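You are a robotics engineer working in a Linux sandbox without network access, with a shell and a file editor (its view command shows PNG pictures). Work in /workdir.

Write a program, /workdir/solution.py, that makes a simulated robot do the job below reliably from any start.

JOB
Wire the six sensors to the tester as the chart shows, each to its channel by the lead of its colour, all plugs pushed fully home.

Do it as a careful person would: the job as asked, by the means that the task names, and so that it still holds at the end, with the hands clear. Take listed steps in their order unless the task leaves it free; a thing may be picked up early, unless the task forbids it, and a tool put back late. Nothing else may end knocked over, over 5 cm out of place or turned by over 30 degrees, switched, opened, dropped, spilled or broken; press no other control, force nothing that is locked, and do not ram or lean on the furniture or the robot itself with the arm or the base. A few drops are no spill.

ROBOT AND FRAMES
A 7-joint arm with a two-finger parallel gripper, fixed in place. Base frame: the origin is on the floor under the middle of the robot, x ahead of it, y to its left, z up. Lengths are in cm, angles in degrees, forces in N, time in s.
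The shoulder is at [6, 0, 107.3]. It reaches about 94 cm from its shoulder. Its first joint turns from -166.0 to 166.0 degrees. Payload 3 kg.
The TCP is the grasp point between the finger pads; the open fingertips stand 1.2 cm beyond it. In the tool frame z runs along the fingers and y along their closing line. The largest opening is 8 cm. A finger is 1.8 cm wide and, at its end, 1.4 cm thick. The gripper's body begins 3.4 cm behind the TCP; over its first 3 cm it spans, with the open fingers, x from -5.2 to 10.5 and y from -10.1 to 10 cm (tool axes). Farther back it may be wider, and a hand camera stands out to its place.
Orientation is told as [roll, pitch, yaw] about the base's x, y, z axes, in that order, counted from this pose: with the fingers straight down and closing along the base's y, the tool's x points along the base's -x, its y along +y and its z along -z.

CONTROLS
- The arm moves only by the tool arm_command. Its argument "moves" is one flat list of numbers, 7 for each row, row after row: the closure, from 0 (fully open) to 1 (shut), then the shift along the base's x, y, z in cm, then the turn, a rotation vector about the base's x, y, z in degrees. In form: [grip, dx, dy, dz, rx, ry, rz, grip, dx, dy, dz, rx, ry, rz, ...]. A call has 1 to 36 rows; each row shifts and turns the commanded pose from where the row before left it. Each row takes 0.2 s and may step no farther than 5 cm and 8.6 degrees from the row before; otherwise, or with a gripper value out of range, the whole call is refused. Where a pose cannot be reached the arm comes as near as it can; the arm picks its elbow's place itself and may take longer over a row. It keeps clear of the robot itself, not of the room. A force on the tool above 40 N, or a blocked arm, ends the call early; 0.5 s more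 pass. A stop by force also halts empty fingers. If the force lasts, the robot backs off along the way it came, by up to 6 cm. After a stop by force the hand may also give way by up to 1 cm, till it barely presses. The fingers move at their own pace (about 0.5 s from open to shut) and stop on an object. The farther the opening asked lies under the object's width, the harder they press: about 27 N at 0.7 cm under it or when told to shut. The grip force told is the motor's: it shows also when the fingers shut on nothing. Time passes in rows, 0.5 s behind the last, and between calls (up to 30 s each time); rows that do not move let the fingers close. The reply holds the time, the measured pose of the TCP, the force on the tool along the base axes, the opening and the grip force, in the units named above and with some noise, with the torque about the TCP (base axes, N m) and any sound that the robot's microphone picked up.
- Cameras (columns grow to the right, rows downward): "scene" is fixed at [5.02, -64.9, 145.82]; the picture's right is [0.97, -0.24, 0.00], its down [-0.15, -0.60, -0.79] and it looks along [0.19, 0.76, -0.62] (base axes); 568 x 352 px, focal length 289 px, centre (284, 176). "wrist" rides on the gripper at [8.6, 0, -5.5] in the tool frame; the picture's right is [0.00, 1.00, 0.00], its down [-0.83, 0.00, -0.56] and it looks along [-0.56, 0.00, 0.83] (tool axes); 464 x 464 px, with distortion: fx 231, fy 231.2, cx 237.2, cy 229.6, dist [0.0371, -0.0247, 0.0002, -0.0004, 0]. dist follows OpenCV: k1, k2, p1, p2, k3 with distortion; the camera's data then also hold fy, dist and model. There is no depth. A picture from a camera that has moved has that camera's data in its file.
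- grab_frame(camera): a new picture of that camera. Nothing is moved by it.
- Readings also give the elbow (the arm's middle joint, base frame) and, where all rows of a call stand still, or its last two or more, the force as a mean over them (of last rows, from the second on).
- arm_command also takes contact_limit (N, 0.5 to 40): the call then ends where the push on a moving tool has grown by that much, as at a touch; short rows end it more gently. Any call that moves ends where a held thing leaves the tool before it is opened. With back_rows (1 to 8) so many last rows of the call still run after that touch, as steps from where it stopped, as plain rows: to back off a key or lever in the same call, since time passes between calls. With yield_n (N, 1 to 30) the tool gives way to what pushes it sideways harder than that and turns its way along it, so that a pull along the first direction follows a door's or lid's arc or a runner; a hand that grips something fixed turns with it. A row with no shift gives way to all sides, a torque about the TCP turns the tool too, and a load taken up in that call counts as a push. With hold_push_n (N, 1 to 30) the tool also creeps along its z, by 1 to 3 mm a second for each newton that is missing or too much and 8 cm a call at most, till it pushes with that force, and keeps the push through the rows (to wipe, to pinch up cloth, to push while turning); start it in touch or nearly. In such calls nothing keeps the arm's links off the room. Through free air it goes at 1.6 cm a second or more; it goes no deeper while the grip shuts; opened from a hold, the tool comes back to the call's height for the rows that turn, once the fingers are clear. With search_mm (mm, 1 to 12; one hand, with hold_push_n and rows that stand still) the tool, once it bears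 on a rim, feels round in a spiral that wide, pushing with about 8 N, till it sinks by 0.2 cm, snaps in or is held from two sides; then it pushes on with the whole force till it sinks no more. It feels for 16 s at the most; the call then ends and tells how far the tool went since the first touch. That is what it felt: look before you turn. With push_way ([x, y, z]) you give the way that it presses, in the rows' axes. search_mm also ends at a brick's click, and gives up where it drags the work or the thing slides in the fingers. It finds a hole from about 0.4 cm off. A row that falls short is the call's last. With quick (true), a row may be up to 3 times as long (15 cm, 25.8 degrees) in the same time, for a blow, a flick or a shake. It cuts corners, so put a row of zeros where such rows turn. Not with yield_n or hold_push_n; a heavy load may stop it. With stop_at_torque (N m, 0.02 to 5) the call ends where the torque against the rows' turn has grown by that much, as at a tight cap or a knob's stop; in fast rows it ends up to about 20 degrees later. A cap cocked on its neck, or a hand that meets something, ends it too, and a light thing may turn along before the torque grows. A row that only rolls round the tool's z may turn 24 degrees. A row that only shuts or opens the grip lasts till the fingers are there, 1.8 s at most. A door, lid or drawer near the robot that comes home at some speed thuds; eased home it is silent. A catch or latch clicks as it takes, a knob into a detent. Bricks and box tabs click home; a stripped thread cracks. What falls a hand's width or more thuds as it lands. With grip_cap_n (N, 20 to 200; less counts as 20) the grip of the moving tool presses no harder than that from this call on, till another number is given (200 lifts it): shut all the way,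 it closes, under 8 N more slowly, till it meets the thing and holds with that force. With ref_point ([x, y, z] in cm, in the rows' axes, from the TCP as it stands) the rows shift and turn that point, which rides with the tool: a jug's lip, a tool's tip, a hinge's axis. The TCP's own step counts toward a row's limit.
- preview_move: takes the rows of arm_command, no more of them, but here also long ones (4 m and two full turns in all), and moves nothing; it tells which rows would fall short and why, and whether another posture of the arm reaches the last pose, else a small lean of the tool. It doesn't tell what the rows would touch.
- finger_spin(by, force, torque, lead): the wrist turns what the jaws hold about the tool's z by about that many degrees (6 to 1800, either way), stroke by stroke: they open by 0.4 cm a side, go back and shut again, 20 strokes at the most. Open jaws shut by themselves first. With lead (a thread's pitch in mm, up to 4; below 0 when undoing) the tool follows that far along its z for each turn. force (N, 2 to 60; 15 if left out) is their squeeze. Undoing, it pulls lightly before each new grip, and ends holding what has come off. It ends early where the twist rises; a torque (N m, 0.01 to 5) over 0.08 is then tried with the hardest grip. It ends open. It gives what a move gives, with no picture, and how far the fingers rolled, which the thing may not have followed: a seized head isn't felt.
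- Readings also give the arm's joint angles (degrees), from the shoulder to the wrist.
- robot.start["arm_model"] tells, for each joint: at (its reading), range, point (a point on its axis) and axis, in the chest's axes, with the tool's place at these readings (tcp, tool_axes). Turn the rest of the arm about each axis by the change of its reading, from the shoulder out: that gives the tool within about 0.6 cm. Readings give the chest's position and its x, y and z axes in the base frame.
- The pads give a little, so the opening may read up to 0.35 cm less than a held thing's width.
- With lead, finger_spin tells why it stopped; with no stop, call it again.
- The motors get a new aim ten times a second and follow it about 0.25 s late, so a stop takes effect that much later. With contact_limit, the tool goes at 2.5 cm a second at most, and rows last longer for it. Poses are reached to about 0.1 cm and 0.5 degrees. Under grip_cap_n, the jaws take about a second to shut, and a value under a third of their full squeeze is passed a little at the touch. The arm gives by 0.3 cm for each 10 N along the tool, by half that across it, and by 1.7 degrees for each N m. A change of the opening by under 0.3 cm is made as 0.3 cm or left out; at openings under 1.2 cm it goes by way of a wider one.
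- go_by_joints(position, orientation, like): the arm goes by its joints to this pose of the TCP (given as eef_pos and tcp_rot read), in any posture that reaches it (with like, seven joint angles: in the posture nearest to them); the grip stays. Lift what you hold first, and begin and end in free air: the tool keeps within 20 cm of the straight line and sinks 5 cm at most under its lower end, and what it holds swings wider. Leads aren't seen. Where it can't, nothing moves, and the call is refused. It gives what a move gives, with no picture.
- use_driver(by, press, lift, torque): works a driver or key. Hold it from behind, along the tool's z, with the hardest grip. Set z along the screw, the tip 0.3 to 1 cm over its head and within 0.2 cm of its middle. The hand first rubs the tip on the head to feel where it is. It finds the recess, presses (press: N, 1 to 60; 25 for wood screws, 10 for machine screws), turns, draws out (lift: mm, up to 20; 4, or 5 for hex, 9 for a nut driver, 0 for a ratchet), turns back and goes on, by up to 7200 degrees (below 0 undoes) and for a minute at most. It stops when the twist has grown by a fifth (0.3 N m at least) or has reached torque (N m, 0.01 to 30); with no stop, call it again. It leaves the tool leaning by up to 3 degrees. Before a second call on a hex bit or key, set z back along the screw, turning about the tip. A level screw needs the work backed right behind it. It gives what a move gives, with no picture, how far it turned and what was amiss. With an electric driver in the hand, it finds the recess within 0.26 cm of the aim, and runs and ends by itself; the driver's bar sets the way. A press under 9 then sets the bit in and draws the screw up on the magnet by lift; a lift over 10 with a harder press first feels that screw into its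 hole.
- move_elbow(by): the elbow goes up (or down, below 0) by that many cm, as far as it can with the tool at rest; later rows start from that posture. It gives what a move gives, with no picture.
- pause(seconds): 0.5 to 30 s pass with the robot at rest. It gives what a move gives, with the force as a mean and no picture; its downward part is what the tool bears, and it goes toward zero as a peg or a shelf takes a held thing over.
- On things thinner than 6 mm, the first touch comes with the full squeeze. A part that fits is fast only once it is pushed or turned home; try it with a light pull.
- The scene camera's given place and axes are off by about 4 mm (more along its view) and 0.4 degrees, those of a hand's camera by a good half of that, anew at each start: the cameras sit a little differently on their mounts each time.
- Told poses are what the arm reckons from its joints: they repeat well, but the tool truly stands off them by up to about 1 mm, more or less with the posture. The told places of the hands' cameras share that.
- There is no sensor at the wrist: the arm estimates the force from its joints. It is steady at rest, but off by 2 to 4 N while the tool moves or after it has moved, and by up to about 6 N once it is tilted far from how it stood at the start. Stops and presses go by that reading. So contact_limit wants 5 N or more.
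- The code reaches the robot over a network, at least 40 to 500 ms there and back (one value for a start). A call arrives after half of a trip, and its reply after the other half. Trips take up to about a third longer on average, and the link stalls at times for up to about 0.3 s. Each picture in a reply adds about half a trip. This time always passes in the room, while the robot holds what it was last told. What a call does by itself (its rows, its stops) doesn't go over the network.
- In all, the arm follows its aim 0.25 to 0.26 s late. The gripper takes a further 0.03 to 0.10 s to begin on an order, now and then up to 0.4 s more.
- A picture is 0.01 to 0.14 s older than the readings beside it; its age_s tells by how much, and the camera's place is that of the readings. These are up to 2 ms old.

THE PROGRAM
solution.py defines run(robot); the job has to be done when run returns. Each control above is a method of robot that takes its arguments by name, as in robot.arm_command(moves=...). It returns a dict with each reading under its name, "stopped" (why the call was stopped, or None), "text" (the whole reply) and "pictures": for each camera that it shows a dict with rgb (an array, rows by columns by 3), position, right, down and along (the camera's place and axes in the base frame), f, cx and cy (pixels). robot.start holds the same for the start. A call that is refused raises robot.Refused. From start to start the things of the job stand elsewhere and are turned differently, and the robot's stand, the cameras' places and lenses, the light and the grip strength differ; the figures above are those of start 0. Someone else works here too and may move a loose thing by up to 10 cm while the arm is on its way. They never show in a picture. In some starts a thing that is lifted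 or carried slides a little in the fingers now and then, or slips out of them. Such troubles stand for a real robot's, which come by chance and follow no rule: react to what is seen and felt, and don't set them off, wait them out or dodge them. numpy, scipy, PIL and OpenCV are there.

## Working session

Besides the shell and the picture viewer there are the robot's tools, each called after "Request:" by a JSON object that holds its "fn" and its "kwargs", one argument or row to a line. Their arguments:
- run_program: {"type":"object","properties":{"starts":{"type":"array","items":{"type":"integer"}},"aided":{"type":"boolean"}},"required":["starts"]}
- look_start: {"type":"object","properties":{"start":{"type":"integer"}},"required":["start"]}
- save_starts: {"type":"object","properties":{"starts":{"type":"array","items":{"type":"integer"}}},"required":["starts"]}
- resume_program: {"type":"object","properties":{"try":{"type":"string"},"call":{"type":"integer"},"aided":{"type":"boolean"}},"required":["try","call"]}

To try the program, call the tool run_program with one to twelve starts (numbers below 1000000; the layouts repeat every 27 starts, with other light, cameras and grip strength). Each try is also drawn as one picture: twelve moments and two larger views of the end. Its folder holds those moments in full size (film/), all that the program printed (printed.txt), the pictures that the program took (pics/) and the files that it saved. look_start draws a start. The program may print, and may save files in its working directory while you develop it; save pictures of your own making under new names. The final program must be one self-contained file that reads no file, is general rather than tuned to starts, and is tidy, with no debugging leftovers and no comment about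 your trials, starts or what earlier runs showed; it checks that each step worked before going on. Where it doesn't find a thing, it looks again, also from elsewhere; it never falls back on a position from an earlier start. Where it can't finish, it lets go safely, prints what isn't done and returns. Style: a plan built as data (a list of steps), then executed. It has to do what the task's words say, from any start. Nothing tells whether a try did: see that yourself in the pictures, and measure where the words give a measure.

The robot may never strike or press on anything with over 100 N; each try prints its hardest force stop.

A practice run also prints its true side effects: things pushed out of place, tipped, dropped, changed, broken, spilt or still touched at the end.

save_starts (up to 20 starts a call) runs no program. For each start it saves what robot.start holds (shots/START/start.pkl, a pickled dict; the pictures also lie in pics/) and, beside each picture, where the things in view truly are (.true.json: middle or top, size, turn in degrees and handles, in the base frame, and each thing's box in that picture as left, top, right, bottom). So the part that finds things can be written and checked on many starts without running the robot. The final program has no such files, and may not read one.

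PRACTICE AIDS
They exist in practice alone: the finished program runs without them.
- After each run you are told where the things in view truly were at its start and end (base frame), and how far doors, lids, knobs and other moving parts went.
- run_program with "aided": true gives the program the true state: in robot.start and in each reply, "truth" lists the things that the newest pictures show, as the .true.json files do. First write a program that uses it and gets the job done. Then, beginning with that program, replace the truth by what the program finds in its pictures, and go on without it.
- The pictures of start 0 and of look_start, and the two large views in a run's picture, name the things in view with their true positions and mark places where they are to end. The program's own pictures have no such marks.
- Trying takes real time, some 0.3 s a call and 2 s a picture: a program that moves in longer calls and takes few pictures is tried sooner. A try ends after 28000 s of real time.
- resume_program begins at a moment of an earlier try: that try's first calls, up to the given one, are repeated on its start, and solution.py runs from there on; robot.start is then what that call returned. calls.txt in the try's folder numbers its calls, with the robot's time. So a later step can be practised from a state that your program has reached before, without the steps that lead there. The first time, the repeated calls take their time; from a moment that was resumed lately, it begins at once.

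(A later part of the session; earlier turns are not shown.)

```bash
cd /workdir; cat src/80_job.py
```

```text
# ---------------------------------------------------------------- the job

class Job:
    """What is known of the bench, and the steps that wire it."""

    def __init__(self, robot):
        self.arm = Arm(robot)
        self.views = []
        self.palette = None
        self.wiring = {}
        self.filled = {}
        self.snapped = set()
        self.loose = []
        self.bench = BenchMap()
        self.held = None

    # Finding the rig and reading the chart.

    def look_from(self, x, y, z, yaw, lean):
        self.arm.travel(self.arm.within_reach(Pose([x, y, z], tool_axes(yaw, lean))))
        return self.arm.look()

    def find_rig(self):
        """Look round from above until the tester's lid shows, and work in the rig's frame from then on."""
        first = bearing(self.arm.pose.position - SHOULDER)
        for facing, distance in itertools.product(first + np.array([-10, -45, 25, -80, 60]), (38, 46)):
            self.arm.go(Pose(SHOULDER + distance * heading(facing) + 5 * UP, tool_axes(facing, 12)))
            self.views.append(self.arm.look())
            rig, fit = search_rig(self.views[-1], facing)
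            if fit > 0.82:
                self.arm.work_in(rig)
                return True
        return False

    def measure_rig(self):
        """Fix the places of the sockets and of the camera on the hand, from pictures taken close by."""
        stands = [(-12, -4, 15, 30, 0), (-9, -23, 11, 0, 20), (-9, 0, 11, 0, 20), (-12, 4, 15, -30, 0),
                  (-10, 23, 11, 0, 20)]
        for shift in (0, -2, 2):
            lid_view = self.look_from(-16 + shift, 0, 28, 0, 15)
            views = [lid_view] + [self.look_from(x + shift, y + shift, *rest) for x, y, *rest in stands]
            self.views += views
            rig, _ = fit_rig([lid_view], level_pose(np.zeros(4)))
            found = calibrate(views, np.max([view.grey() for view in self.views], axis=0), rig)
            if found:
                self.arm.mount, rig = found
                self.arm.work_in(self.arm.frame @ rig)
                self.palette = Palette(lid_view.mounted(self.arm.mount).within(rig))
                return True
        return False

    def read_chart(self):
        """Read which lead joins which sensor to which channel, from more places while it is in doubt."""
        evidence = 0
        for stand in [(-4, 0, 33, 0, 30), (0, 0, 38, 0, 22), (-2, 8, 36, 0, 27), (-2, -8, 36, 0, 27),
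                      (-10, 0, 40, 0, 25)]:
            evidence = evidence + chart_evidence(self.look_from(*stand))
            orders, leads = zip(*map(match_rows, evidence))
            if min(leads) > 0.13:
                self.wiring = {list(PRINT_COLOURS)[colour]: sorted([SOCKET_NAMES.index(SENSORS[letter]),
                                                                    SOCKET_NAMES.index(CHANNELS[digit])])
                               for letter, colour, digit in zip(*orders)}
                return True
        return False

    # Keeping track of the loose plugs.

    def open_sockets(self, colour):
        return [socket for socket in self.wiring[colour] if socket not in self.filled]

    def plugs(self, colour):
        """The loose plugs of a colour, from left to right."""
        return sorted((plug for other, plug in self.loose if other == colour), key=lambda plug: -plug.position[1])

    def note_plugs(self, view):
        """Bring the map and the list of loose plugs up to date with a picture."""
        masks = self.palette.masks(view)
        self.bench.update(view, masks, self.filled)
        colours = [colour for colour in self.wiring if self.open_sockets(colour)]
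        found = loose_plugs(view, masks, colours, self.filled)
        kept = [(colour, plug) for colour, plug in self.loose
                if (hidden(view, plug(BODY), self.filled).mean() >= 0.3 or not steeply_seen(view, plug.position))
                and all(np.linalg.norm(plug.position - other.position) > 1.5 for _, other in found)]
        self.loose = []
        for colour, plug in found + kept:
            if len(self.plugs(colour)) < len(self.open_sockets(colour)):
                self.loose.append((colour, plug))

    def look_down_on(self, point):
        """A picture of a place, from as straight above as the arm can reach."""
        self.arm.straighten()
        yaw = bearing(point - self.arm.shoulder)
        for back, lean in ((2, -5), (5, 5), (9, 15), (14, 20), (20, 25)):
            axes = tool_axes(0.0 if back < 5 else yaw, lean)
            place = point - back * heading(yaw) - axes @ self.arm.mount.position
            tool = Pose([*place[:2], TRAVEL_HEIGHT + 1], axes)
            if self.arm.reach_margin(tool) > 0.7:
                break
        self.arm.travel(tool)
        return self.arm.look()

    def survey(self, colours=None):
        """Look over the bench until all loose plugs of these colours are found."""
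        self.arm.grip(WORK_GAP)
        stands = [(-15, 27, 24, 0, -5), (-12, 0, 24, 0, -10), (-12, -27, 24, 0, -10), (-6, -14, 17, 0, -5),
                  (-6, 14, 17, 0, -5), (-22, 42, 20, 20, 5), (-16, -44, 20, 0, -5), (-22, 0, 14, 0, 15)]
        for stand in stands:
            self.note_plugs(self.look_from(*stand))
            if all(len(self.plugs(colour)) == len(self.open_sockets(colour)) for colour in colours or self.wiring):
                return True
        return False

    def order(self):
        """The order of the leads that leaves each of them the freest plug when its turn comes."""
        def troubles(colour, plug):
            cramped = not any(self.has_room(grasp.tool) for grasp in grasps(plug))
            near = plug(area((-1.6, 2.8), (-2.6, 2.6), 0.2))
            return {other: (loop_hazard(self.wiring[other], plug.position),
                            min(25 * self.bench.seen(other, near).mean(), 1))
                    if other != colour else (0.6 * cramped,) * 2 for other in self.wiring}

        def cost(order):
            total = 0
            for rank, colour in enumerate(order):
                each = [sum(plug[other][place > rank] for place, other in enumerate(order)) for plug in table[colour]]
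                total += min(each, default=0) + 0.15 * sum(each)
            return total

        table = {colour: [troubles(colour, plug) for plug in self.plugs(colour)] for colour in self.wiring}
        return min(itertools.permutations(self.wiring), key=cost)

    # Taking a plug and laying it down.

    def has_room(self, tool, least=0.35):
        return (self.arm.reach_margin(tool) > 0.5 and self.arm.bend_margin(tool) > 3
                and -105 < self.arm.wrist_turn(tool) < 160 and clearance(tool, self.filled) > least)

    def choose_grasp(self, colour, plugs, failed, snagged):
        """Of all grasps with room for the hand, the least awkward and least hindered, and its cost."""
        best, least = None, np.inf
        choices = [grasp for plug in plugs for grasp in grasps(plug, self.bench.cable(colour, plug))]
        for grasp in sorted(choices, key=lambda grasp: grasp.awkwardness):
            cost = grasp.awkwardness + 3 * sum(np.linalg.norm(grasp.spot.position - spot) < 1.2 for spot in failed)
            cost += 6 * (snagged and grasp.by_body)
            if cost < least and grasp.spot.position[0] > BENCH_FRONT + 0.5 and self.has_room(grasp.tool):
                cost += grasp.hindrance(self.bench, colour)
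                if cost < least:
                    best, least = grasp, cost
        return best, least

    def find_grasp(self, colour, failed, snagged):
        """Look closely at the loose plugs of a lead and choose a grasp; None if there is none."""
        seen = []
        for _ in range(5):
            if not self.plugs(colour):
                self.survey([colour])
            close = [plug for plug in self.plugs(colour)
                     if any(np.linalg.norm(plug.position - place) < 5 for place in seen)]
            grasp, cost = self.choose_grasp(colour, close, failed, snagged)
            others = [plug for plug in self.plugs(colour) if plug not in close]
            if cost < 1.5 or not others:
                break
            seen.append(min(others, key=lambda plug: self.choose_grasp(colour, [plug], failed, snagged)[1]).position)
            self.note_plugs(self.look_down_on(seen[-1]))
        return grasp

    def confirm(self, colour, grasp):
        """Look at a plug from above its grasp: that grasp, one that suits a tipped plug, or None if it has moved."""
        view = self.arm.look()
        plug = refit_lying(view, self.palette.masks(view), colour, grasp.plug)
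        if plug is None or plug is grasp.plug:
            return plug and grasp
        return min((other for other in grasps(plug) if self.has_room(other.tool)), default=grasp,
                   key=lambda other: other.awkwardness + other.hindrance(self.bench, colour))

    def take(self, colour, grasp):
        """Close the fingers on a plug or its cable; False, with the hand open, if they did not get just that."""
        arm, plug = self.arm, grasp.plug
        if not arm.travel(grasp.tool.shifted(7 * UP)):
            return False
        grasp = self.confirm(colour, grasp) if grasp.by_body else grasp
        if not grasp:
            return False
        arm.go(grasp.tool.shifted(1.5 * UP), stride=2.0, contact_limit=SNAG_FORCE)
        if not arm.go(grasp.tool, stride=0.25, contact_limit=6):
            arm.go(arm.aim.shifted(0.1 * UP))
        rise = arm.aim.position[2] - grasp.tool.position[2]
        if rise < 0.6:
            arm.grip(0.0)
            low, high = (1.1, 1.48) if grasp.by_body else (0.08, 0.6)
            if low < arm.opening < high:
                self.held = grasp.held @ slid(0, -rise, 0)
                self.loose = [entry for entry in self.loose if entry[1] is not plug]
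                return True
        self.let_go()
        return False

    def resting(self, plug):
        """The tool's pose with the held plug lying at this pose, as nearly as the hand may lean."""
        tool = plug @ self.held.inverse()
        axes = tool_axes(self.arm.facing(tool), np.clip(self.arm.lean(tool), -10, 25))
        lowest = (np.vstack([HAND, self.held(BODY)]) @ axes[2]).min()
        return Pose([*tool.position[:2], TIP_HEIGHT - lowest], axes)

    def free_place(self, colour, near):
        """A pose on the bare bench near `near` at which the held plug can be laid down and taken again."""
        tethers = [SOCKETS[socket] for socket in self.wiring[colour] if socket in self.filled]
        wired = [sockets for other, sockets in self.wiring.items() if not self.open_sockets(other)]
        best, least = lying(-15, near.position[1], near.yaw), np.inf
        for x, y in itertools.product(steps(-10, -24, 2.0), near.position[1] + steps(-14, 14, 2.0)):
            place = np.array([x, y, PLUG_RADIUS])
            cost = abs(np.linalg.norm(place - near.position) - 7) / 5 + 3 * self.bench.crowding(colour, place, 3.5)
            cost += 3 * sum(np.linalg.norm(place - plug.position) < 5 for plug in self.plugs(colour))
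            cost += sum(max(np.linalg.norm(place - tether) - 34, 0) for tether in tethers)
            cost += 2 * sum(loop_hazard(sockets, place) for sockets in wired)
            for yaw in near.yaw * np.array([0.5, 0.0, 1.0]) if cost < least else []:
                plug = lying(x, y, yaw)
                tool, again = self.resting(plug), grasps(plug)[0].tool
                if tool.position[0] > BENCH_FRONT + 4 and self.has_room(tool) and self.arm.reach_margin(again) > 2:
                    best, least = plug, cost
                    break
        return best

    def lay_down(self, colour, near):
        """Lay the held plug on a free place, drawing it back a little so that it lies straight."""
        arm, plug = self.arm, self.free_place(colour, near)
        tool = self.resting(plug)
        ahead = min(-8 - plug.position[0], 2) * plug.axes[:, 0]
        over = [pose.shifted(max(7 - pose.position[2], 0) * UP) for pose in (arm.aim, tool.shifted(ahead))]
        if arm.go(*over, tool.shifted(ahead / 2 + UP), contact_limit=SNAG_FORCE):
            arm.go(tool, stride=0.25, contact_limit=6)
        else:
            self.sink()
        self.leave(colour)

    def sink(self):
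        """Lower what is held to the bench, straight below the hand or clear of the rig."""
        arm = self.arm
        for _ in range(3):
            x, y, _ = arm.aim.position
            below = Pose([np.clip(x, BENCH_FRONT + 7, -11), y, 2], tool_axes(arm.facing(arm.aim), 15))
            if arm.go(arm.within_reach(below), contact_limit=SNAG_FORCE) or arm.aim.position[2] < 5:
                return
            if arm.cramped:
                arm.straighten()

    def leave(self, colour):
        """Let go of a plug that rests on the bench, noting where it lies."""
        plug = self.arm.pose @ self.held
        self.loose.append((colour, lying(*plug.position[:2], plug.yaw)))
        self.let_go()

    def let_go(self):
        self.arm.grip(WORK_GAP)
        self.held = None
        self.arm.go(self.arm.aim.shifted(3 * UP), stride=1.0)

    # Carrying a plug to its socket.

    def still_held(self):
        return self.arm.opening > 1.0

    def hoist(self):
        """Lift the held plug until its lead hangs free; False if it snags or slips.

        The way leads toward the sockets and tips the plug up, so that a wired lead lying on it slides off behind.
        """
        arm, start = self.arm, self.arm.aim
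        x, y, _ = start.position
        outward, turned = bearing(start.position - arm.shoulder), arm.wrist_turn(start)
        path = []
        for ahead, z, keep, most in ((x, 6.5, 0.8, 22), (max(x, -6), 11, 0.2, 30), (-3, 19, 0, 38),
                                     (-6, HANG_DEPTH + 6, 0, 30)):
            poses = [Pose([ahead, y, z], tool_axes(outward + keep * turned, lean)) for lean in steps(most, 10, 4.0)]
            path.append(arm.within_reach(next((pose for pose in poses if arm.bend_margin(pose) > 8), poses[-1])))
        if not arm.go(*path[:-1], contact_limit=SNAG_FORCE):
            return False
        arm.raise_elbow()
        # The trailing plug may jerk once as it comes free.
        return any(arm.go(path[-1], contact_limit=SNAG_FORCE) for _ in range(2)) and self.still_held()

    def choose_landing(self, colour):
        """The socket for the held plug, and a free place within the lead's length for the plug that hangs."""
        best, least = None, np.inf
        for (first, second), x, length in itertools.product(itertools.permutations(self.wiring[colour]),
                                                            steps(-25, -17, 2.0), steps(30, 38, 2.0)):
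            side = np.sign(SOCKET_Y[second] - SOCKET_Y[first])
            place = np.array([x, SOCKET_Y[first] + side * np.sqrt(length ** 2 - (x + PLUG_FRONT) ** 2), 0])
            cost = self.bench.crowding(colour, place, 4.5) + abs(x + 23) / 10 + abs(length - 36) / 12
            cost += max(self.arm.within_reach(self.over(place)).position[0] - self.over(place).position[0], 0)
            again = grasps(lying(x, place[1], side * 90))[0].tool
            cost += max(3 - self.arm.reach_margin(again), 0) + max(-100 - self.arm.wrist_turn(again), 0) / 12
            if cost < least and place[1] > BENCH_RIGHT + 12:
                best, least = (first, place), cost
        return best

    def over(self, place, height=HANG_DEPTH):
        """The tool's pose with the plug at the other end of the held lead hanging over a place."""
        outward = bearing(place - self.arm.shoulder)
        return Pose(place + HANG_BACK * heading(outward) + height * UP, tool_axes(outward, 20))

    def lay_out(self, colour):
        """Set the hanging plug down on a free place; returns the socket for the held one."""
        arm = self.arm
        view = self.look_from(-10, arm.aim.position[1] / 2, HANG_DEPTH + 5, 0, -10)
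        self.bench.update(view, self.palette.masks(view), self.filled)
        socket, place = self.choose_landing(colour)
        arm.go(arm.within_reach(self.over(place, HANG_DEPTH + 5)), stride=2.5)
        arm.raise_elbow()
        arm.command(arm.rest(8))
        touch, end = arm.within_reach(self.over(place)), self.checkpoint(socket)
        toppled = Pose([*(0.8 * touch.position + 0.2 * end.position)[:2], HANG_DEPTH - 6], touch.axes)
        arm.go(touch, toppled, stride=1.0)
        arm.go(end, stride=2.0)
        self.loose = [entry for entry in self.loose if entry[0] != colour]
        self.loose.append((colour, lying(*place[:2], bearing(place - end.position))))
        return socket

    def checkpoint(self, socket):
        """A pose before a socket from which the camera sees the held plug against the bare bench."""
        return self.arm.within_reach(Pose([-16, SOCKET_Y[socket], 9.0], tool_axes(0, -8)))

    def carry(self, socket):
        """Bring the held plug of a half-wired lead before its socket; False if it snags."""
        start, end = self.arm.aim, self.checkpoint(socket)
        lifted = start.shifted(9 * UP - 2 * heading(self.arm.facing(start)))
        return self.arm.travel(end, via=lifted, contact_limit=SNAG_FORCE)

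    def measure_hold(self, colour, socket):
        """Measure how the plug sits in the fingers; False if it has gone or sits too badly to go in."""
        if not self.still_held():
            return False
        view = self.arm.look()
        slide, filling = fit_held(view, self.palette.masks(view), colour, self.held)
        if filling < 0.7:
            return False
        self.held = self.held @ slid(*slide)
        tool = self.before_socket(socket, -0.15)
        offset = seated(socket, -0.15).local(tool.position)
        return (8 < self.arm.lean(tool) < 39 and self.arm.bend_margin(tool) > 6 and clearance(tool, self.filled) > 0
                and -1.2 < offset[0] and offset[2] < 1.35)

    # Putting a plug into its socket.

    def before_socket(self, socket, short):
        """The tool's pose with the held plug `short` of home, rolled as far as reach demands."""
        def tool(roll, short):
            return seated(socket, short) @ Pose(np.zeros(3), turn('x', roll)) @ self.held.inverse()

        def worth(roll):
            room = clearance(tool(roll, 0), set(self.filled) - {socket})
            return min(self.arm.reach_margin(tool(roll, -0.8)), 1.5) + 3 * min(room, 0.3) - abs(roll) / 100

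        return tool(max(steps(-20, 20, 5.0), key=worth), short)

    def miss(self, socket):
        """How far the held plug is short of home, and how far it is off the socket's axis."""
        offset = seated(socket).local((self.arm.pose @ self.held).position)
        return -offset[0], np.hypot(*offset[1:])

    def push(self, socket):
        """Push the held plug straight in, harder if it has entered but not snapped; True if it is in."""
        arm = self.arm
        arm.heard = ''
        for force in (24, 32):
            start = self.before_socket(socket, self.miss(socket)[0])
            arm.go(start, self.before_socket(socket, -1.3), stride=0.12, contact_limit=force)
            arm.go(arm.pose)
            short, aside = self.miss(socket)
            if 'snap' in arm.heard or short > 0.45 or aside > 0.3:
                break
        return 'snap' in arm.heard or (short < HOME_MARGIN and aside < 0.3)

    def insert(self, colour, socket):
        """Put the held plug into a socket and let go of it; False, still holding it, if it does not go in."""
        arm = self.arm
        for search in (False, True):
            if not self.measure_hold(colour, socket):
                return False
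            ready = self.before_socket(socket, 1.6)
            if not arm.go(ready.shifted([-1, 0, 4]), ready, contact_limit=SNAG_FORCE):
                arm.go(arm.aim.shifted([-2, 0, 3]), self.checkpoint(socket), contact_limit=SNAG_FORCE)
                continue
            arm.heard = ''
            if search:
                arm.feel_home(20, 5)
            if 'snap' in arm.heard or self.push(socket):
                self.release(colour, socket)
                return True
            self.withdraw(socket)
        return False

    def release(self, colour, socket):
        self.filled[socket] = colour
        if 'snap' in self.arm.heard:
            self.snapped.add(socket)
        self.let_go()

    def withdraw(self, socket):
        """Draw the held plug straight out of a socket and back to where its hold is measured."""
        self.arm.go(self.arm.aim.shifted([-2, 0, 0]), stride=0.2)
        self.arm.go(self.arm.aim.shifted(4 * UP), self.checkpoint(socket), contact_limit=SNAG_FORCE)

    def regrip(self, socket):
        """Take hold of the plug in a socket again; False, with the hand open, if there is none."""
        self.held = Pose([-0.7, 0, 0.8], tool_axes(0, 20)).inverse()
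        tool = self.before_socket(socket, 0)
        if self.arm.travel(tool.shifted(4 * UP)) and self.arm.go(tool, stride=0.5, contact_limit=SNAG_FORCE):
            self.arm.grip(0.0)
            self.filled.pop(socket)
            self.snapped.discard(socket)
            if self.still_held():
                return True
        self.let_go()
        return False

    def seen_short(self, socket, view=None):
        """How far short of home the plug in a socket shows, from one side or another; None if it does not show."""
        closer = (self.look_down_on(SOCKETS[socket] + [-4, aside, 0]) for aside in (0, -6, 6))
        for view in itertools.chain([view] if view else [], closer):
            masks = self.palette.masks(view)
            self.bench.update(view, masks, self.filled)
            short = fit_seated(view, masks, self.filled[socket], socket)
            if short is not None:
                return short
        return None

    def is_home(self, socket, view=None):
        short = self.seen_short(socket, view)
        return short is not None and short < (HOME_MARGIN if socket in self.snapped else HOME_MARGIN / 2)

    def secure(self, socket):
        """True if the plug in a socket shows home; else push it again, and take it out if it still shows short."""
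        if self.is_home(socket):
            return True
        colour = self.filled[socket]
        if self.regrip(socket):
            self.push(socket)
            self.release(colour, socket)
            if (self.seen_short(socket) or 0) < HOME_MARGIN:
                self.snapped.add(socket)
            elif self.regrip(socket):
                self.withdraw(socket)
                self.put_aside(colour, socket)
        return False

    def put_aside(self, colour, socket):
        """Lay a plug that did not go into its socket where it can be taken anew."""
        if self.arm.opening > 0.08:
            self.lay_down(colour, lying(-14, SOCKET_Y[socket], 0))
        else:
            self.let_go()

    def place_plug(self, colour):
        """Bring the plug just taken to its socket and put it in; False if it snagged on the way."""
        sockets = self.open_sockets(colour)
        if not (self.hoist() if len(sockets) == 2 else self.carry(sockets[0])):
            if self.arm.opening < 0.08:
                self.let_go()
                return True
            self.sink()
            self.leave(colour)
            return False
        socket = self.lay_out(colour) if len(sockets) == 2 else sockets[0]
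        if self.insert(colour, socket):
            self.secure(socket)
        else:
            self.put_aside(colour, socket)
        return True

    def start_afresh(self, colour):
        """Pull out the one plug of a lead that is in, and lay the lead out anew by that plug."""
        for socket in set(self.wiring[colour]) & set(self.filled):
            if self.regrip(socket):
                self.withdraw(socket)
                self.place_plug(colour)

    def connect(self, colour):
        """Put both plugs of a lead into their sockets; True if they are in."""
        failed, snagged = [], False
        for attempt in range(12):
            if not self.open_sockets(colour):
                break
            grasp = self.find_grasp(colour, failed, snagged)
            if len(self.open_sockets(colour)) == 1 and (not grasp or attempt == 7):
                self.start_afresh(colour)
            elif not grasp:
                break
            elif not self.take(colour, grasp):
                failed.append(grasp.spot.position)
            elif grasp.by_body:
                snagged = not self.place_plug(colour)
            else:
                self.lay_down(colour, grasp.plug)
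                snagged = False
        return not self.open_sockets(colour)

    def inspect(self):
        """Look at the plugs in their sockets, three at a time, and secure those in doubt; True if all were home."""
        home = []
        for group in np.arange(len(SOCKETS)).reshape(-1, 3).tolist():
            view = self.look_down_on(SOCKETS[group[1]] - [4, 0, 0])
            home += [self.is_home(socket, view) or self.secure(socket) for socket in group if socket in self.filled]
        return all(home)

    def clear_hand(self):
        """Set down whatever is held and take the hand up, away from the work."""
        if self.held:
            self.sink()
            self.let_go()
        if self.palette:
            self.arm.travel(Pose([-16, 0, 28], tool_axes(0, 0)))

    def undone(self):
        """What is left to do, in words."""
        if not self.wiring:
            return ['no sensor is wired']
        return [f'the {colour} lead is not in socket {SOCKET_NAMES[socket]}'
                for colour in self.wiring for socket in self.open_sockets(colour)]
```

```bash
cd /workdir; cat src/10_head.py src/60_plugs.py src/70_grasps.py src/90_run.py
```

```text
"""Wire six sensors to a tester as its chart shows.

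Lengths are in cm, angles in degrees, forces in N.  The rig frame has its origin on
the bench under the middle of the row of sockets, x into the sockets, y to the left
and z up.  A plug's frame has its origin in the plug's middle and x along its pin.
"""
import itertools
from collections import namedtuple
from functools import partial

import cv2
import numpy as np
from scipy import ndimage, optimize
from scipy.spatial.transform import Rotation

UP = np.array([0.0, 0.0, 1.0])

# The robot.
SHOULDER = np.array([6.0, 0.0, 107.3])
UPPER_ARM, FOREARM, WRIST_OFFSET, HAND_LENGTH = 32.65, 39.25, 8.8, 20.7
WRIST_BEND = 111.0
FINGERS_DOWN = np.diag([-1.0, 1.0, -1.0])
FULL_GAP, WORK_GAP = 8.0, 2.8
TIP_HEIGHT = 0.15
# Edges of an open finger's pad in the tool frame: middle, outward normal, length.
PAD_EDGES = [([0.9, 4.924, 0.2], [0, 1, 0], 0.8), ([0.9, 4.4, 0.965], [0, 0, 1], 0.4),
             ([-0.8, 4.39, -0.53], [0, 0, -1], 0.2)]

# The tester and the sensors.
SOCKET_Y = np.array([33.1, 26.5, 19.9, 11.0, 6.6, 2.2, -2.2, -6.6, -11.0, -19.9, -26.5, -33.1])
ON_TESTER = np.abs(SOCKET_Y) < 15
SENSORS, CHANNELS, SOCKET_NAMES = 'ABCDEF', '123456', 'ABC123456DEF'
SOCKET_HEIGHT = 4.12
SOCKETS = np.outer(SOCKET_Y, [0, 1, 0]) + SOCKET_HEIGHT * UP
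TESTER_TOP, TESTER_HALF_WIDTH, TESTER_DEPTH = 8.8, 14.3, 13.0
# Their outlines: range in x, range in y, height.
RIG_BLOCKS = [((0, TESTER_DEPTH), (-TESTER_HALF_WIDTH, TESTER_HALF_WIDTH), TESTER_TOP),
              ((0, 8), (16.4, 36.6), 5.7), ((0, 8), (-36.6, -16.4), 5.7)]
BENCH_FRONT, BENCH_RIGHT = -32.5, -55.0
TRAVEL_HEIGHT = 11.0

# The chart, in a frame at its foot: the way up its face, and its rows and columns.
CHART_SLOPE = np.array([0.5, 0.0, 0.866])
CHART_ROWS = 23.0 - 3.54 * np.arange(6)
LETTER_COLUMN, DIGIT_COLUMN = 15.45, -15.2
# Strokes of its signs; each pair of digits is a point, rightward and upward, from 0 to 9.
STROKES = {'A': ['00 39 69 90', '12 82'], 'B': ['05 65 97 98 69 09 00 60 91 93 65'],
           'C': ['97 98 69 39 08 01 30 60 91 93'], 'D': ['00 09 69 98 91 60 00'],
           'E': ['99 19 10 90', '15 75'], 'F': ['99 19 10', '15 75'],
           '1': ['18 69 60'], '2': ['07 08 39 69 98 96 02 00 90'],
           '3': ['08 39 69 98 96 55 35 55 94 91 60 30 01 02'], '4': ['70 79 59 03 02 92'],
           '5': ['89 19 05 56 95 91 60 30 01 02'], '6': ['98 69 39 08 01 30 60 91 94 65 05']}
PRINT_COLOURS = {'yellow': (1.0, 0.85, 0.25), 'blue': (0.2, 0.35, 0.9), 'red': (0.8, 0.17, 0.17),
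                 'purple': (0.45, 0.27, 0.78), 'white': (1.0, 1.0, 1.0), 'orange': (1.05, 0.5, 0.22)}

# The leads.  Tints are (red - green, blue - yellow) shares with the tester's lid as white.
TINTS = {'yellow': (0.075, -0.33), 'blue': (-0.12, 0.42), 'red': (0.47, -0.245),
         'purple': (0.095, 0.29), 'white': (-0.012, 0.03), 'orange': (0.28, -0.3)}
PLUG_RADIUS, PLUG_FRONT = 0.7, 1.6
BODY_PROFILE = [(-1.55, 0.52), (-1.2, PLUG_RADIUS), (PLUG_FRONT, PLUG_RADIUS)]
BOOT_PROFILE = [(-2.5, 0.27), (-1.55, 0.39)]
# A lead that hangs from the hand: how far below and behind the grasp point its other plug ends.
HANG_DEPTH, HANG_BACK = 44.0, 5.7
SNAG_FORCE, HOME_MARGIN = 10.0, 0.15


# ---------------------------------------------------------------- plugs in pictures

def eight_sided(profile):
    angles = np.radians(22.5 + 45 * np.arange(8))
    corners = np.stack([0 * angles, np.cos(angles), np.sin(angles)], axis=1) / np.cos(angles[0])
    return np.vstack([corners * radius + [x, 0, 0] for x, radius in profile])


BODY, BOOT = eight_sided(BODY_PROFILE), eight_sided(BOOT_PROFILE)


def tints(rgb, white):
    levels = cv2.GaussianBlur(np.float32(rgb / white), (0, 0), 0.5)
    red, green, blue = np.moveaxis(levels / (levels.sum(axis=-1, keepdims=True) + 0.06), -1, 0)
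    return np.stack([red - green, blue - (red + green) / 2], axis=-1), levels.max(axis=-1)


class Palette:
    """Tells the leads' colours apart, given how the tester's lid and the bench look."""

    def __init__(self, view):
        lid, bench = area((5, 8), (-8, 8), 0.2), area((-20, -4), (-16, 16), 0.5)
        self.white = np.median(view.sample(lid + TESTER_TOP * UP), axis=(0, 1))
        self.bench = np.median(tints(view.sample(bench), self.white)[0], axis=(0, 1))

    def masks(self, view):
        """For each colour and the bench, how far each pixel is of it, from 0 to 1; also each pixel's level."""
        tint, level = tints(view.rgb, self.white)
        masks = {'level': level, 'bench': np.float32(tint @ self.bench > 0.3 * self.bench @ self.bench)}
        for colour, pure in TINTS.items():
            way = pure - self.bench
            length = np.linalg.norm(way)
            share = (tint - self.bench) @ way / length ** 2
            aside = np.abs((tint - self.bench) @ [-way[1], way[0]]) / length
            if colour == 'white':
                mask = np.clip((share - 0.55) / 0.3, 0, 1) * np.clip((level - 0.3) / 0.15, 0, 1)
                mask *= np.clip((1.35 - share) / 0.15, 0, 1) * np.clip((0.07 - aside) / 0.03, 0, 1)
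            else:
                off_hue = np.abs(wrap(np.degrees(np.arctan2(tint[..., 1], tint[..., 0])) - bearing(pure)))
                near = np.maximum((0.065 - aside) / 0.03, (13 - off_hue) / 5 * (share > 0.6))
                mask = np.clip((share - 0.25) / 0.5, 0, 1) * np.clip(near, 0, 1)
            masks[colour] = np.float32(mask)
        return masks


def depth_inside(corners, pixels):
    """How many pixels deep each pixel lies in the convex hull of the corners."""
    hull = cv2.convexHull(np.float32(corners))[:, 0]
    sides = np.roll(hull, -1, axis=0) - hull
    normals = sides[:, ::-1] * np.float32([-1, 1]) / (np.linalg.norm(sides, axis=1, keepdims=True) + 1e-6)
    return (normals @ pixels.T - (hull * normals).sum(axis=1, keepdims=True)).min(axis=0)


class PlugPatch:
    """The part of a picture round a plug, against which poses of that plug are scored."""

    def __init__(self, view, masks, colour, middle, span=3.4):
        self.view = view
        self.scale = view.picture['f'] / view.camera.local(middle)[2]
        centre = np.clip(view.project(middle), 0, len(view.rgb) - 1)
        low, high = (np.clip(centre + sign * span * self.scale, 0, len(view.rgb)).astype(int) for sign in (-1, 1))
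        skip = max(1, int(self.scale / 12))
        rows, columns = np.mgrid[low[1]:high[1]:skip, low[0]:high[0]:skip].reshape(2, -1)
        self.pixels = np.float32(np.c_[columns, rows])
        self.colour, self.bench, level = (masks[name][rows, columns] for name in (colour, 'bench', 'level'))
        self.black = np.clip((0.8 - level / (np.percentile(level, 60) + 0.01)) / 0.35, 0, 1)
        self.area = 3 * (self.scale / skip) ** 2
        self.blur = 1.5 * skip

    def parts(self, plug):
        body, boot = (np.clip(depth_inside(self.view.project(plug(part)), self.pixels) / self.blur + 0.5, 0, 1)
                      for part in (BODY, BOOT))
        if plug.local(self.view.camera.position)[0] < BOOT_PROFILE[1][0]:
            return body * (1 - boot), boot
        return body, boot * (1 - body)

    def score(self, plug):
        body, boot = self.parts(plug)
        return (body @ (2 * self.colour - 1) + boot @ (2 * self.black - 1)) / self.area

    def quality(self, plug):
        """How well the colour fills the body and ends there, and how much bench shows round it."""
        depth = depth_inside(self.view.project(plug(BODY)), self.pixels) / self.scale
        rim, around = (depth < -0.15) & (depth > -0.6), (depth < -0.3) & (depth > -1.2)
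        inside, spilt, bench = (mask @ part / (part.sum() + 1e-6) for mask, part in (
            (self.colour, self.parts(plug)[0]), (self.colour, rim), (self.bench, around)))
        return inside - spilt, bench


def lying(x, y, yaw, pitch=0.0):
    """The pose of a plug that rests on the bench, tipped onto its nose by `pitch`."""
    axes = turn('z', yaw) @ turn('y', pitch)
    return Pose([x, y, -(BODY @ axes[2]).min()], axes)


def fit_lying(patch, mask, x, y):
    """The pose of a plug that lies near (x, y), with its cable behind it."""
    def score(numbers):
        return patch.score(lying(*numbers))

    def with_cable(fit):
        stub = lying(*fit[0])(area((-4.6, -3.0), (-0.7, 0.7), 0.2) - 0.2 * UP)
        return fit[1] + 0.5 * patch.view.sample(stub, mask).max(axis=1).mean()

    yaw = max(steps(0, 340, 20), key=lambda yaw: score([x, y, yaw]))
    fits = [climb(score, np.array([x, y, way]), np.array([0.3, 0.3, 8])) for way in (yaw, yaw + 180)]
    return lying(*max(fits, key=with_cable)[0])


def refit_lying(view, masks, colour, plug):
    """A plug as a slanting picture shows it: as before, tipped if its cable holds its tail up, None if it has moved."""
    patch = PlugPatch(view, masks, colour, plug.position)
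    fits = [climb(lambda numbers: patch.score(lying(*numbers)), np.array([*plug.position[:2], plug.yaw, pitch]),
                  np.array([0.3, 0.3, 8, 6])) for pitch in (0, 15, 30)]
    numbers, _ = max(fits, key=lambda fit: fit[1])
    found = lying(*numbers)
    filling, _ = patch.quality(found)
    if np.linalg.norm((found.position - plug.position)[:2]) > 0.9 or filling < 0.35:
        return None
    return found if numbers[3] > 11 and filling > 0.7 else plug


def seated(socket, short=0.0):
    """The pose of a plug in a socket, `short` of being home."""
    return Pose(SOCKETS[socket] - [PLUG_FRONT + short, 0, 0], np.eye(3))


def hand_outlines(gap):
    """Corners of the convex parts of the hand that the wrist camera sees."""
    parts = [box((-2, 2), (-10, 10), (-5, -3.7))]
    for side in (1, -1):
        tip = box((-0.9, 0.9), side * (gap / 2 + np.array([0, 1.45])), (-0.6, 1.0))
        root = box((-1.1, 1.1), side * (gap / 2 + np.array([1.0, 3.0])), [-3.7])
        parts += [tip, np.vstack([tip[::2], root])]
    return parts


def hidden(view, points, filled):
    """Which points are out of the picture, or behind the hand, the rig or a plug in a socket."""
    blocked = ~view.holds(points, 6)
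    pixels = np.float32(view.project(points)).reshape(-1, 2)
    outlines = [view.tool(part) for part in hand_outlines(view.picture['gap'])]
    outlines += [box(xs, ys, (1.0, top)) for xs, ys, top in RIG_BLOCKS]
    for corners in outlines + [seated(socket)(BODY) for socket in filled]:
        if view.camera.local(corners)[:, 2].min() > 0:
            blocked |= (depth_inside(view.project(corners), pixels) > -1).reshape(blocked.shape)
    return blocked


def loose_plugs(view, masks, colours, filled):
    """The plugs of these colours that lie on the bench in a picture, as (colour, pose)."""
    step = 0.15
    points = area((-33, 33), (-33, 33), step) + [*view.camera.position[:2], PLUG_RADIUS]
    shown = ~hidden(view, points, filled) & steeply_seen(view, points)
    found = []
    for colour in colours:
        plan = view.sample(points, masks[colour]) * shown
        core = cv2.GaussianBlur(plan, (0, 0), 0.45 / step) - 0.8 * cv2.GaussianBlur(plan, (0, 0), 2.0 / step)
        blobs, count = ndimage.label(core > 0.42)
        fits = []
        for row, column in ndimage.center_of_mass(core, blobs, range(1, count + 1)):
            middle = points[int(round(row)), int(round(column))]
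            patch = PlugPatch(view, masks, colour, middle)
            plug = fit_lying(patch, masks[colour], *middle[:2])
            filling, bench = patch.quality(plug)
            if filling > 0.55 and bench > (0.5 if colour == 'white' else 0.1):
                fits.append((filling, plug))
        for _, plug in sorted(fits, key=lambda fit: -fit[0]):
            if all(np.linalg.norm(plug.position - other.position) > 1.3 for _, other in found):
                found.append((colour, plug))
    return [(colour, plug) for colour, plug in found if hidden(view, plug(BODY), filled).mean() < 0.3]


def steeply_seen(view, points):
    sight = points - view.camera.position
    return -sight[..., 2] > 0.4 * np.linalg.norm(sight, axis=-1)


def outline_strength(view, slopes, corners):
    """How strong the picture's edges are along the outline of a convex part."""
    hull = cv2.convexHull(np.float32(view.project(corners)))[:, 0]
    sides = np.roll(hull, -1, axis=0) - hull
    lengths = np.linalg.norm(sides, axis=1) + 1e-6
    pixels = np.float32(hull[:, None] + sides[:, None] * steps(0.1, 0.9, 0.2)[:, None])
    dx, dy = (cv2.remap(slope, pixels[..., 0], pixels[..., 1], cv2.INTER_CUBIC) for slope in slopes)
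    across = np.linalg.norm(dx * sides[:, None, 1:] - dy * sides[:, None, :1], axis=-1) / lengths[:, None]
    return np.sqrt(across).mean(axis=1) @ lengths / lengths.sum()


def fit_held(view, masks, colour, grip):
    """How a plug seen over the bench lies off `grip` in the fingers (along, up, pitch), and how well it shows."""
    view = view.in_hand()
    patch = PlugPatch(view, masks, colour, grip.position, span=2.2)
    evidence = 0.6 * patch.colour - (1 - patch.colour) * patch.bench
    slopes = np.gradient(cv2.GaussianBlur(np.log(np.float32(view.rgb) + 12), (0, 0), 0.8), axis=(1, 0))

    def score(numbers):
        plug = grip @ slid(*numbers)
        body = patch.parts(plug)[0]
        return (outline_strength(view, slopes, plug(BODY)) + 0.5 * outline_strength(view, slopes, plug(BOOT))
                + 0.3 * body @ evidence / patch.area - 0.05 * numbers[0] ** 2)

    starts = [np.array([0, rise, pitch]) for rise in steps(-0.7, 0.5, 0.1) for pitch in steps(-24, 24, 3.0)]
    numbers, _ = climb(score, max(starts, key=score), np.array([0.2, 0.05, 2]))
    return numbers, patch.quality(grip @ slid(*numbers))[0]


def slid(along, up, pitch):
    return Pose([along, 0, up], turn('y', pitch))


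def fit_seated(view, masks, colour, socket):
    """How far short of home the plug in a socket is, or None if none of that colour shows there."""
    patch = PlugPatch(view, masks, colour, seated(socket).position)

    def posed(numbers):
        return seated(socket, numbers[0]).shifted([0, numbers[1], 0])

    numbers, _ = climb(lambda numbers: patch.score(posed(numbers)), np.zeros(2), np.array([0.3, 0.1]))
    return numbers[0] if patch.quality(posed(numbers))[0] > 0.5 and abs(numbers[1]) < 0.4 else None


class BenchMap:
    """Where each lead was last seen on the bench."""

    STEP = 0.2

    def __init__(self):
        self.points = area((-40, 0), (-58, 58), self.STEP) + 0.3 * UP
        self.layers = {colour: np.zeros(self.points.shape[:2], np.float32) for colour in TINTS}

    def update(self, view, masks, filled):
        shown = ~hidden(view, self.points, filled) & steeply_seen(view, self.points)
        for colour, layer in self.layers.items():
            plan = view.sample(self.points, masks[colour])
            if colour == 'white':
                plan = np.clip(plan - 3 * cv2.medianBlur(np.uint8(255 * plan), 21) / 255, 0, 1)
            layer[shown] = np.minimum(1.5 * plan[shown], 1)

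    def seen(self, colour, points):
        cells = np.float32((points - self.points[0, 0]) / self.STEP)
        return cv2.remap(self.layers[colour], cells[..., 1], cells[..., 0], cv2.INTER_LINEAR)

    def others(self, colour, points):
        return np.max([self.seen(other, points) for other in TINTS if other != colour], axis=0)

    def crowding(self, colour, place, radius):
        """The area that other leads take up round a place, weighted by nearness."""
        around = area((-2 * radius, 2 * radius), (-2 * radius, 2 * radius), 0.25)
        return 0.25 ** 2 * np.sum(self.others(colour, around + place) * np.exp(-(around ** 2).sum(-1) / radius ** 2))

    def cable(self, colour, plug):
        """Poses along the cable behind a plug, facing the plug, as far as it can be followed."""
        poses, last = [], plug @ slid(BOOT_PROFILE[0][0], 0, 0)
        for _ in range(8):
            ways = last.yaw + np.array(sorted(steps(-40, 40, 4.0), key=abs))
            rays = np.array([last.position - np.outer(steps(0.6, 2.6, 0.2), heading(way)) for way in ways])
            fills = self.seen(colour, rays).mean(axis=1)
            if fills.max() < 0.25:
                break
            way = np.average(ways, weights=fills ** 6)
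            last = lying(*(last.position - 1.6 * heading(way))[:2], way)
            poses.append(last)
        return poses


# ---------------------------------------------------------------- room for the hand

def hand_points(gap):
    """Points on the hand's underside and its fingers, in the tool frame."""
    parts = [box(steps(-3.0, 3.4, 1.0), steps(-10.1, 10.1, 1.0), [-3.4]), box((-5.2, -4), (-2.5, 0, 2.5), [-3.4]),
             box((10.5, 7), (-4.5, 0, 4.5), [-4.3])]
    for side in (1, -1):
        parts += [box((-0.9, 0, 0.9), side * (gap / 2 + np.array([0, 0.7, width])), [z])
                  for z, width in ((1.2, 1.4), (-0.6, 1.5), (-2.0, 2.3), (-3.4, 3.0))]
    return np.vstack(parts)


HAND = hand_points(WORK_GAP)


def clearance(tool, filled):
    """The least distance of the hand from the bench, the rig and the plugs in the filled sockets."""
    points = tool(HAND)
    blocks = RIG_BLOCKS + [((-4.2, 0), SOCKET_Y[socket] + np.array([-0.7, 0.7]), SOCKET_HEIGHT + 0.7)
                           for socket in filled]
    least = points[HAND[:, 2] < 0, 2].min()
    for xs, ys, top in blocks:
        outside = np.maximum([xs[0], ys[0], -np.inf] - points, points - [xs[1], ys[1], top])
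        least = min(least, (np.linalg.norm(np.maximum(outside, 0), axis=1) + np.minimum(outside.max(axis=1), 0)).min())
    return least


class Grasp:
    """A way to take a lying plug, by its body or by its cable: the spot, and how the hand is turned and leant."""

    def __init__(self, plug, spot, twist, lean):
        self.plug, self.spot = plug, spot
        self.along = plug.local(spot.position)[0]
        self.distance = np.linalg.norm(plug.position - spot.position)
        self.by_body = self.distance < PLUG_FRONT
        height = TIP_HEIGHT + 1.2 * np.cos(np.radians(lean)) + 0.9 * np.sin(np.radians(abs(lean)))
        self.tool = spot @ Pose((height - PLUG_RADIUS) * UP, tool_axes(twist, lean))
        # The closing fingers turn what they take into line with them.
        skew = wrap(2 * twist) / 2
        self.held = self.tool.inverse() @ spot @ level_pose([0, 0, 0, skew]) @ spot.inverse() @ plug
        if self.by_body:
            self.awkwardness = abs(self.along + 0.4) + (skew / 25) ** 2 + abs(lean - 20) / 10
        else:
            self.awkwardness = 5 + self.distance / 8 + (skew / 25) ** 2 + abs(lean - 5) / 15 + (skew != twist)

    def hindrance(self, bench, colour):
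        """How much cables are in the way: between the fingers, under them, or where the plug would hook them."""
        step = 0.2
        near = area((-1.4, 3.6), (-3, 3), step)
        points = level_pose([*self.spot.position, bearing(self.tool.axes[:, 1]) - 90])(near)
        taken = np.maximum(bench.others(colour, points), bench.seen(colour, points))
        taken *= np.abs(self.spot.local(points)[..., 1]) > (1.05 if self.by_body else 0.7)
        ahead, aside = near[..., 0] > 1.7, np.abs(near[..., 1]) > 1.7
        weight = np.where(ahead, np.where(aside, 0.5, 8 * self.by_body), np.where(aside, 2.5, 10))
        return step ** 2 * np.sum(taken * weight)


def grasps(plug, cable=()):
    """The ways to take a plug by its body, or by these spots of its cable."""
    return ([Grasp(plug, plug @ slid(along, 0, 0), twist, lean)
             for along in (-0.4, -0.8, -0.1) for twist in (0, -10, 10, -20, 20, -30, 30) for lean in (20, 25, 30)]
            + [Grasp(plug, spot, way + twist, lean)
               for spot in cable for way in (0, 180) for twist in (-25, 0, 25) for lean in (-10, 5, 15, 25)])


def loop_hazard(sockets, place):
    """How likely a lead wired to these sockets is to lie in the way of a plug at this place."""
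    ys = SOCKET_Y[sockets]
    angles = np.radians(steps(0, 180, 5.0))
    loop = np.c_[-3 - 16 * np.sin(angles) ** 0.8, ys.mean() + np.ptp(ys) / 2 * np.cos(angles)]
    inside = ys.min() < place[1] < ys.max() and place[0] > -19
    return np.exp(-(np.linalg.norm(loop - place[:2], axis=1).min() / 5) ** 2) + 0.3 * inside


# ---------------------------------------------------------------- the plan

Step = namedtuple('Step', 'words action vital')
ROUNDS = 4


def preparation_plan(job):
    return [Step('find the tester', job.find_rig, vital=True),
            Step('measure the sockets', job.measure_rig, vital=True),
            Step('read the chart', job.read_chart, vital=True),
            Step('find all plugs', job.survey, vital=False)]


def wiring_plan(job):
    return ([Step(f'connect the {colour} lead', partial(job.connect, colour), vital=False) for colour in job.order()]
            + [Step('see that all plugs are home', job.inspect, vital=False)])


def execute(plan):
    """Take the steps in their order and return those that did not work; a vital one ends the job."""
    failed = []
    for step in plan:
        if not step.action():
            if step.vital:
                raise Unfinished(f'could not {step.words}')
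            failed.append(step)
    return failed


def run(robot):
    job = Job(robot)
    try:
        execute(preparation_plan(job))
        plan = wiring_plan(job)
        for _ in range(ROUNDS):
            failed = execute(plan)
            if not failed:
                break
        troubles = [f'could not {step.words}' for step in failed]
    except (Unfinished, robot.Refused) as trouble:
        troubles = [str(trouble)]
    job.clear_hand()
    for trouble in troubles + job.undone():
        print('Not done:', trouble)
```

```bash
cd /workdir; ls runs/021_start54021; ls runs/021_start54021/pics | wc -l; cat runs/021_start54021/printed.txt; cat dev/fin.py; cat dev/sv; cat dev/mk; cat dev/rs
```

```text
calls.txt
film
film.png
pics
printed.txt
solution.py
238
Not done: could not connect the red lead
Not done: the red lead is not in socket C
Not done: the red lead is not in socket 4
from tst import *
import sys
from PIL import Image
ims=[]
for d in sorted(glob.glob(f'/workdir/runs/{sys.argv[1]}*')):
    P=sorted(glob.glob(d+'/pics/*_wrist.png')); seq=''
    for p in P:
        j=json.load(open(p[:-3]+'json')); z=j['position'][2]-74; a=j['along'][2]
        seq+='L' if z>45 else 'H' if abs(z-15.6)<0.5 and abs(a+0.9)<0.015 else 'g' if z<13.5 and a>-0.85 else 's' if z>21.5 else '.'
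    print(d[-5:],seq[7:],seq[12:].count('L'),seq.count('H'),seq[10:].count('g'))
    for p in P[-2:]:
        im=np.array(Image.open(p).convert('RGB'))[130:320,80:400]
        ims.append(up(np.ascontiguousarray(im),0.95,txt=d[-5:]))
save('a',sheet(ims,6))
#!/usr/bin/env python3
import sys; sys.path.insert(0,'/workdir/dev')
from tst import *
run=sys.argv[1]; V=loadV(run); sel=[]
for a in sys.argv[2].split(','):
    lo,hi=(a.split('-')*2)[:2]; sel+=[v for v in V if int(lo)<=v.call<=int(hi)]
k=float(sys.argv[3]) if len(sys.argv)>3 else 1
n=min(len(sel),int(1900/(464*k)))
save('a',sheet([up(v.rgb[:424],k,txt=f'{v.call}') for v in sel],n)); print([v.call for v in sel])
#!/bin/sh
cd /workdir; cat src/[1-9]*.py dev/t_log.py "$@" > solution.py; python3 -c "import solution" && rm -rf __pycache__
#!/usr/bin/env python3
# rs RUN CALL bodyfile : builds solution.py that resumes at a grab_frame call
import sys,os; sys.path.insert(0,'/workdir/dev')
from tst import *
V=loadV(sys.argv[1]); v=[v for v in V if v.call==int(sys.argv[2])][0]; d=v.d
L=lambda p:f'Pose({np.array(p[0]).tolist()},{np.array(p[1]).tolist()})'
code=f'''

def _restore(robot):
    job=Job(robot); a=job.arm; a.work_in({L(d['frame'])}); a.mount={L(d['mount'])}; a.gap={'0.0' if d['held'] else 'WORK_GAP'}
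    job.palette=Palette.__new__(Palette); job.palette.white=np.array({d['pal'][0].tolist()}); job.palette.bench=np.array({d['pal'][1].tolist()})
    job.wiring=dict(yellow=[0,3],blue=[1,5],red=[2,6],purple=[4,9],white=[8,10],orange=[7,11]); job.filled={d['filled']}
    job.held={L(d['held']) if d['held'] else None}
    _S['call']={d['call']}
    return job
def _run(robot):
    job=_restore(robot); arm=job.arm
'''+''.join('    '+l for l in open(sys.argv[3]))
open('/tmp/t_res.py','w').write(code); os.system('/workdir/dev/mk /tmp/t_res.py')
```

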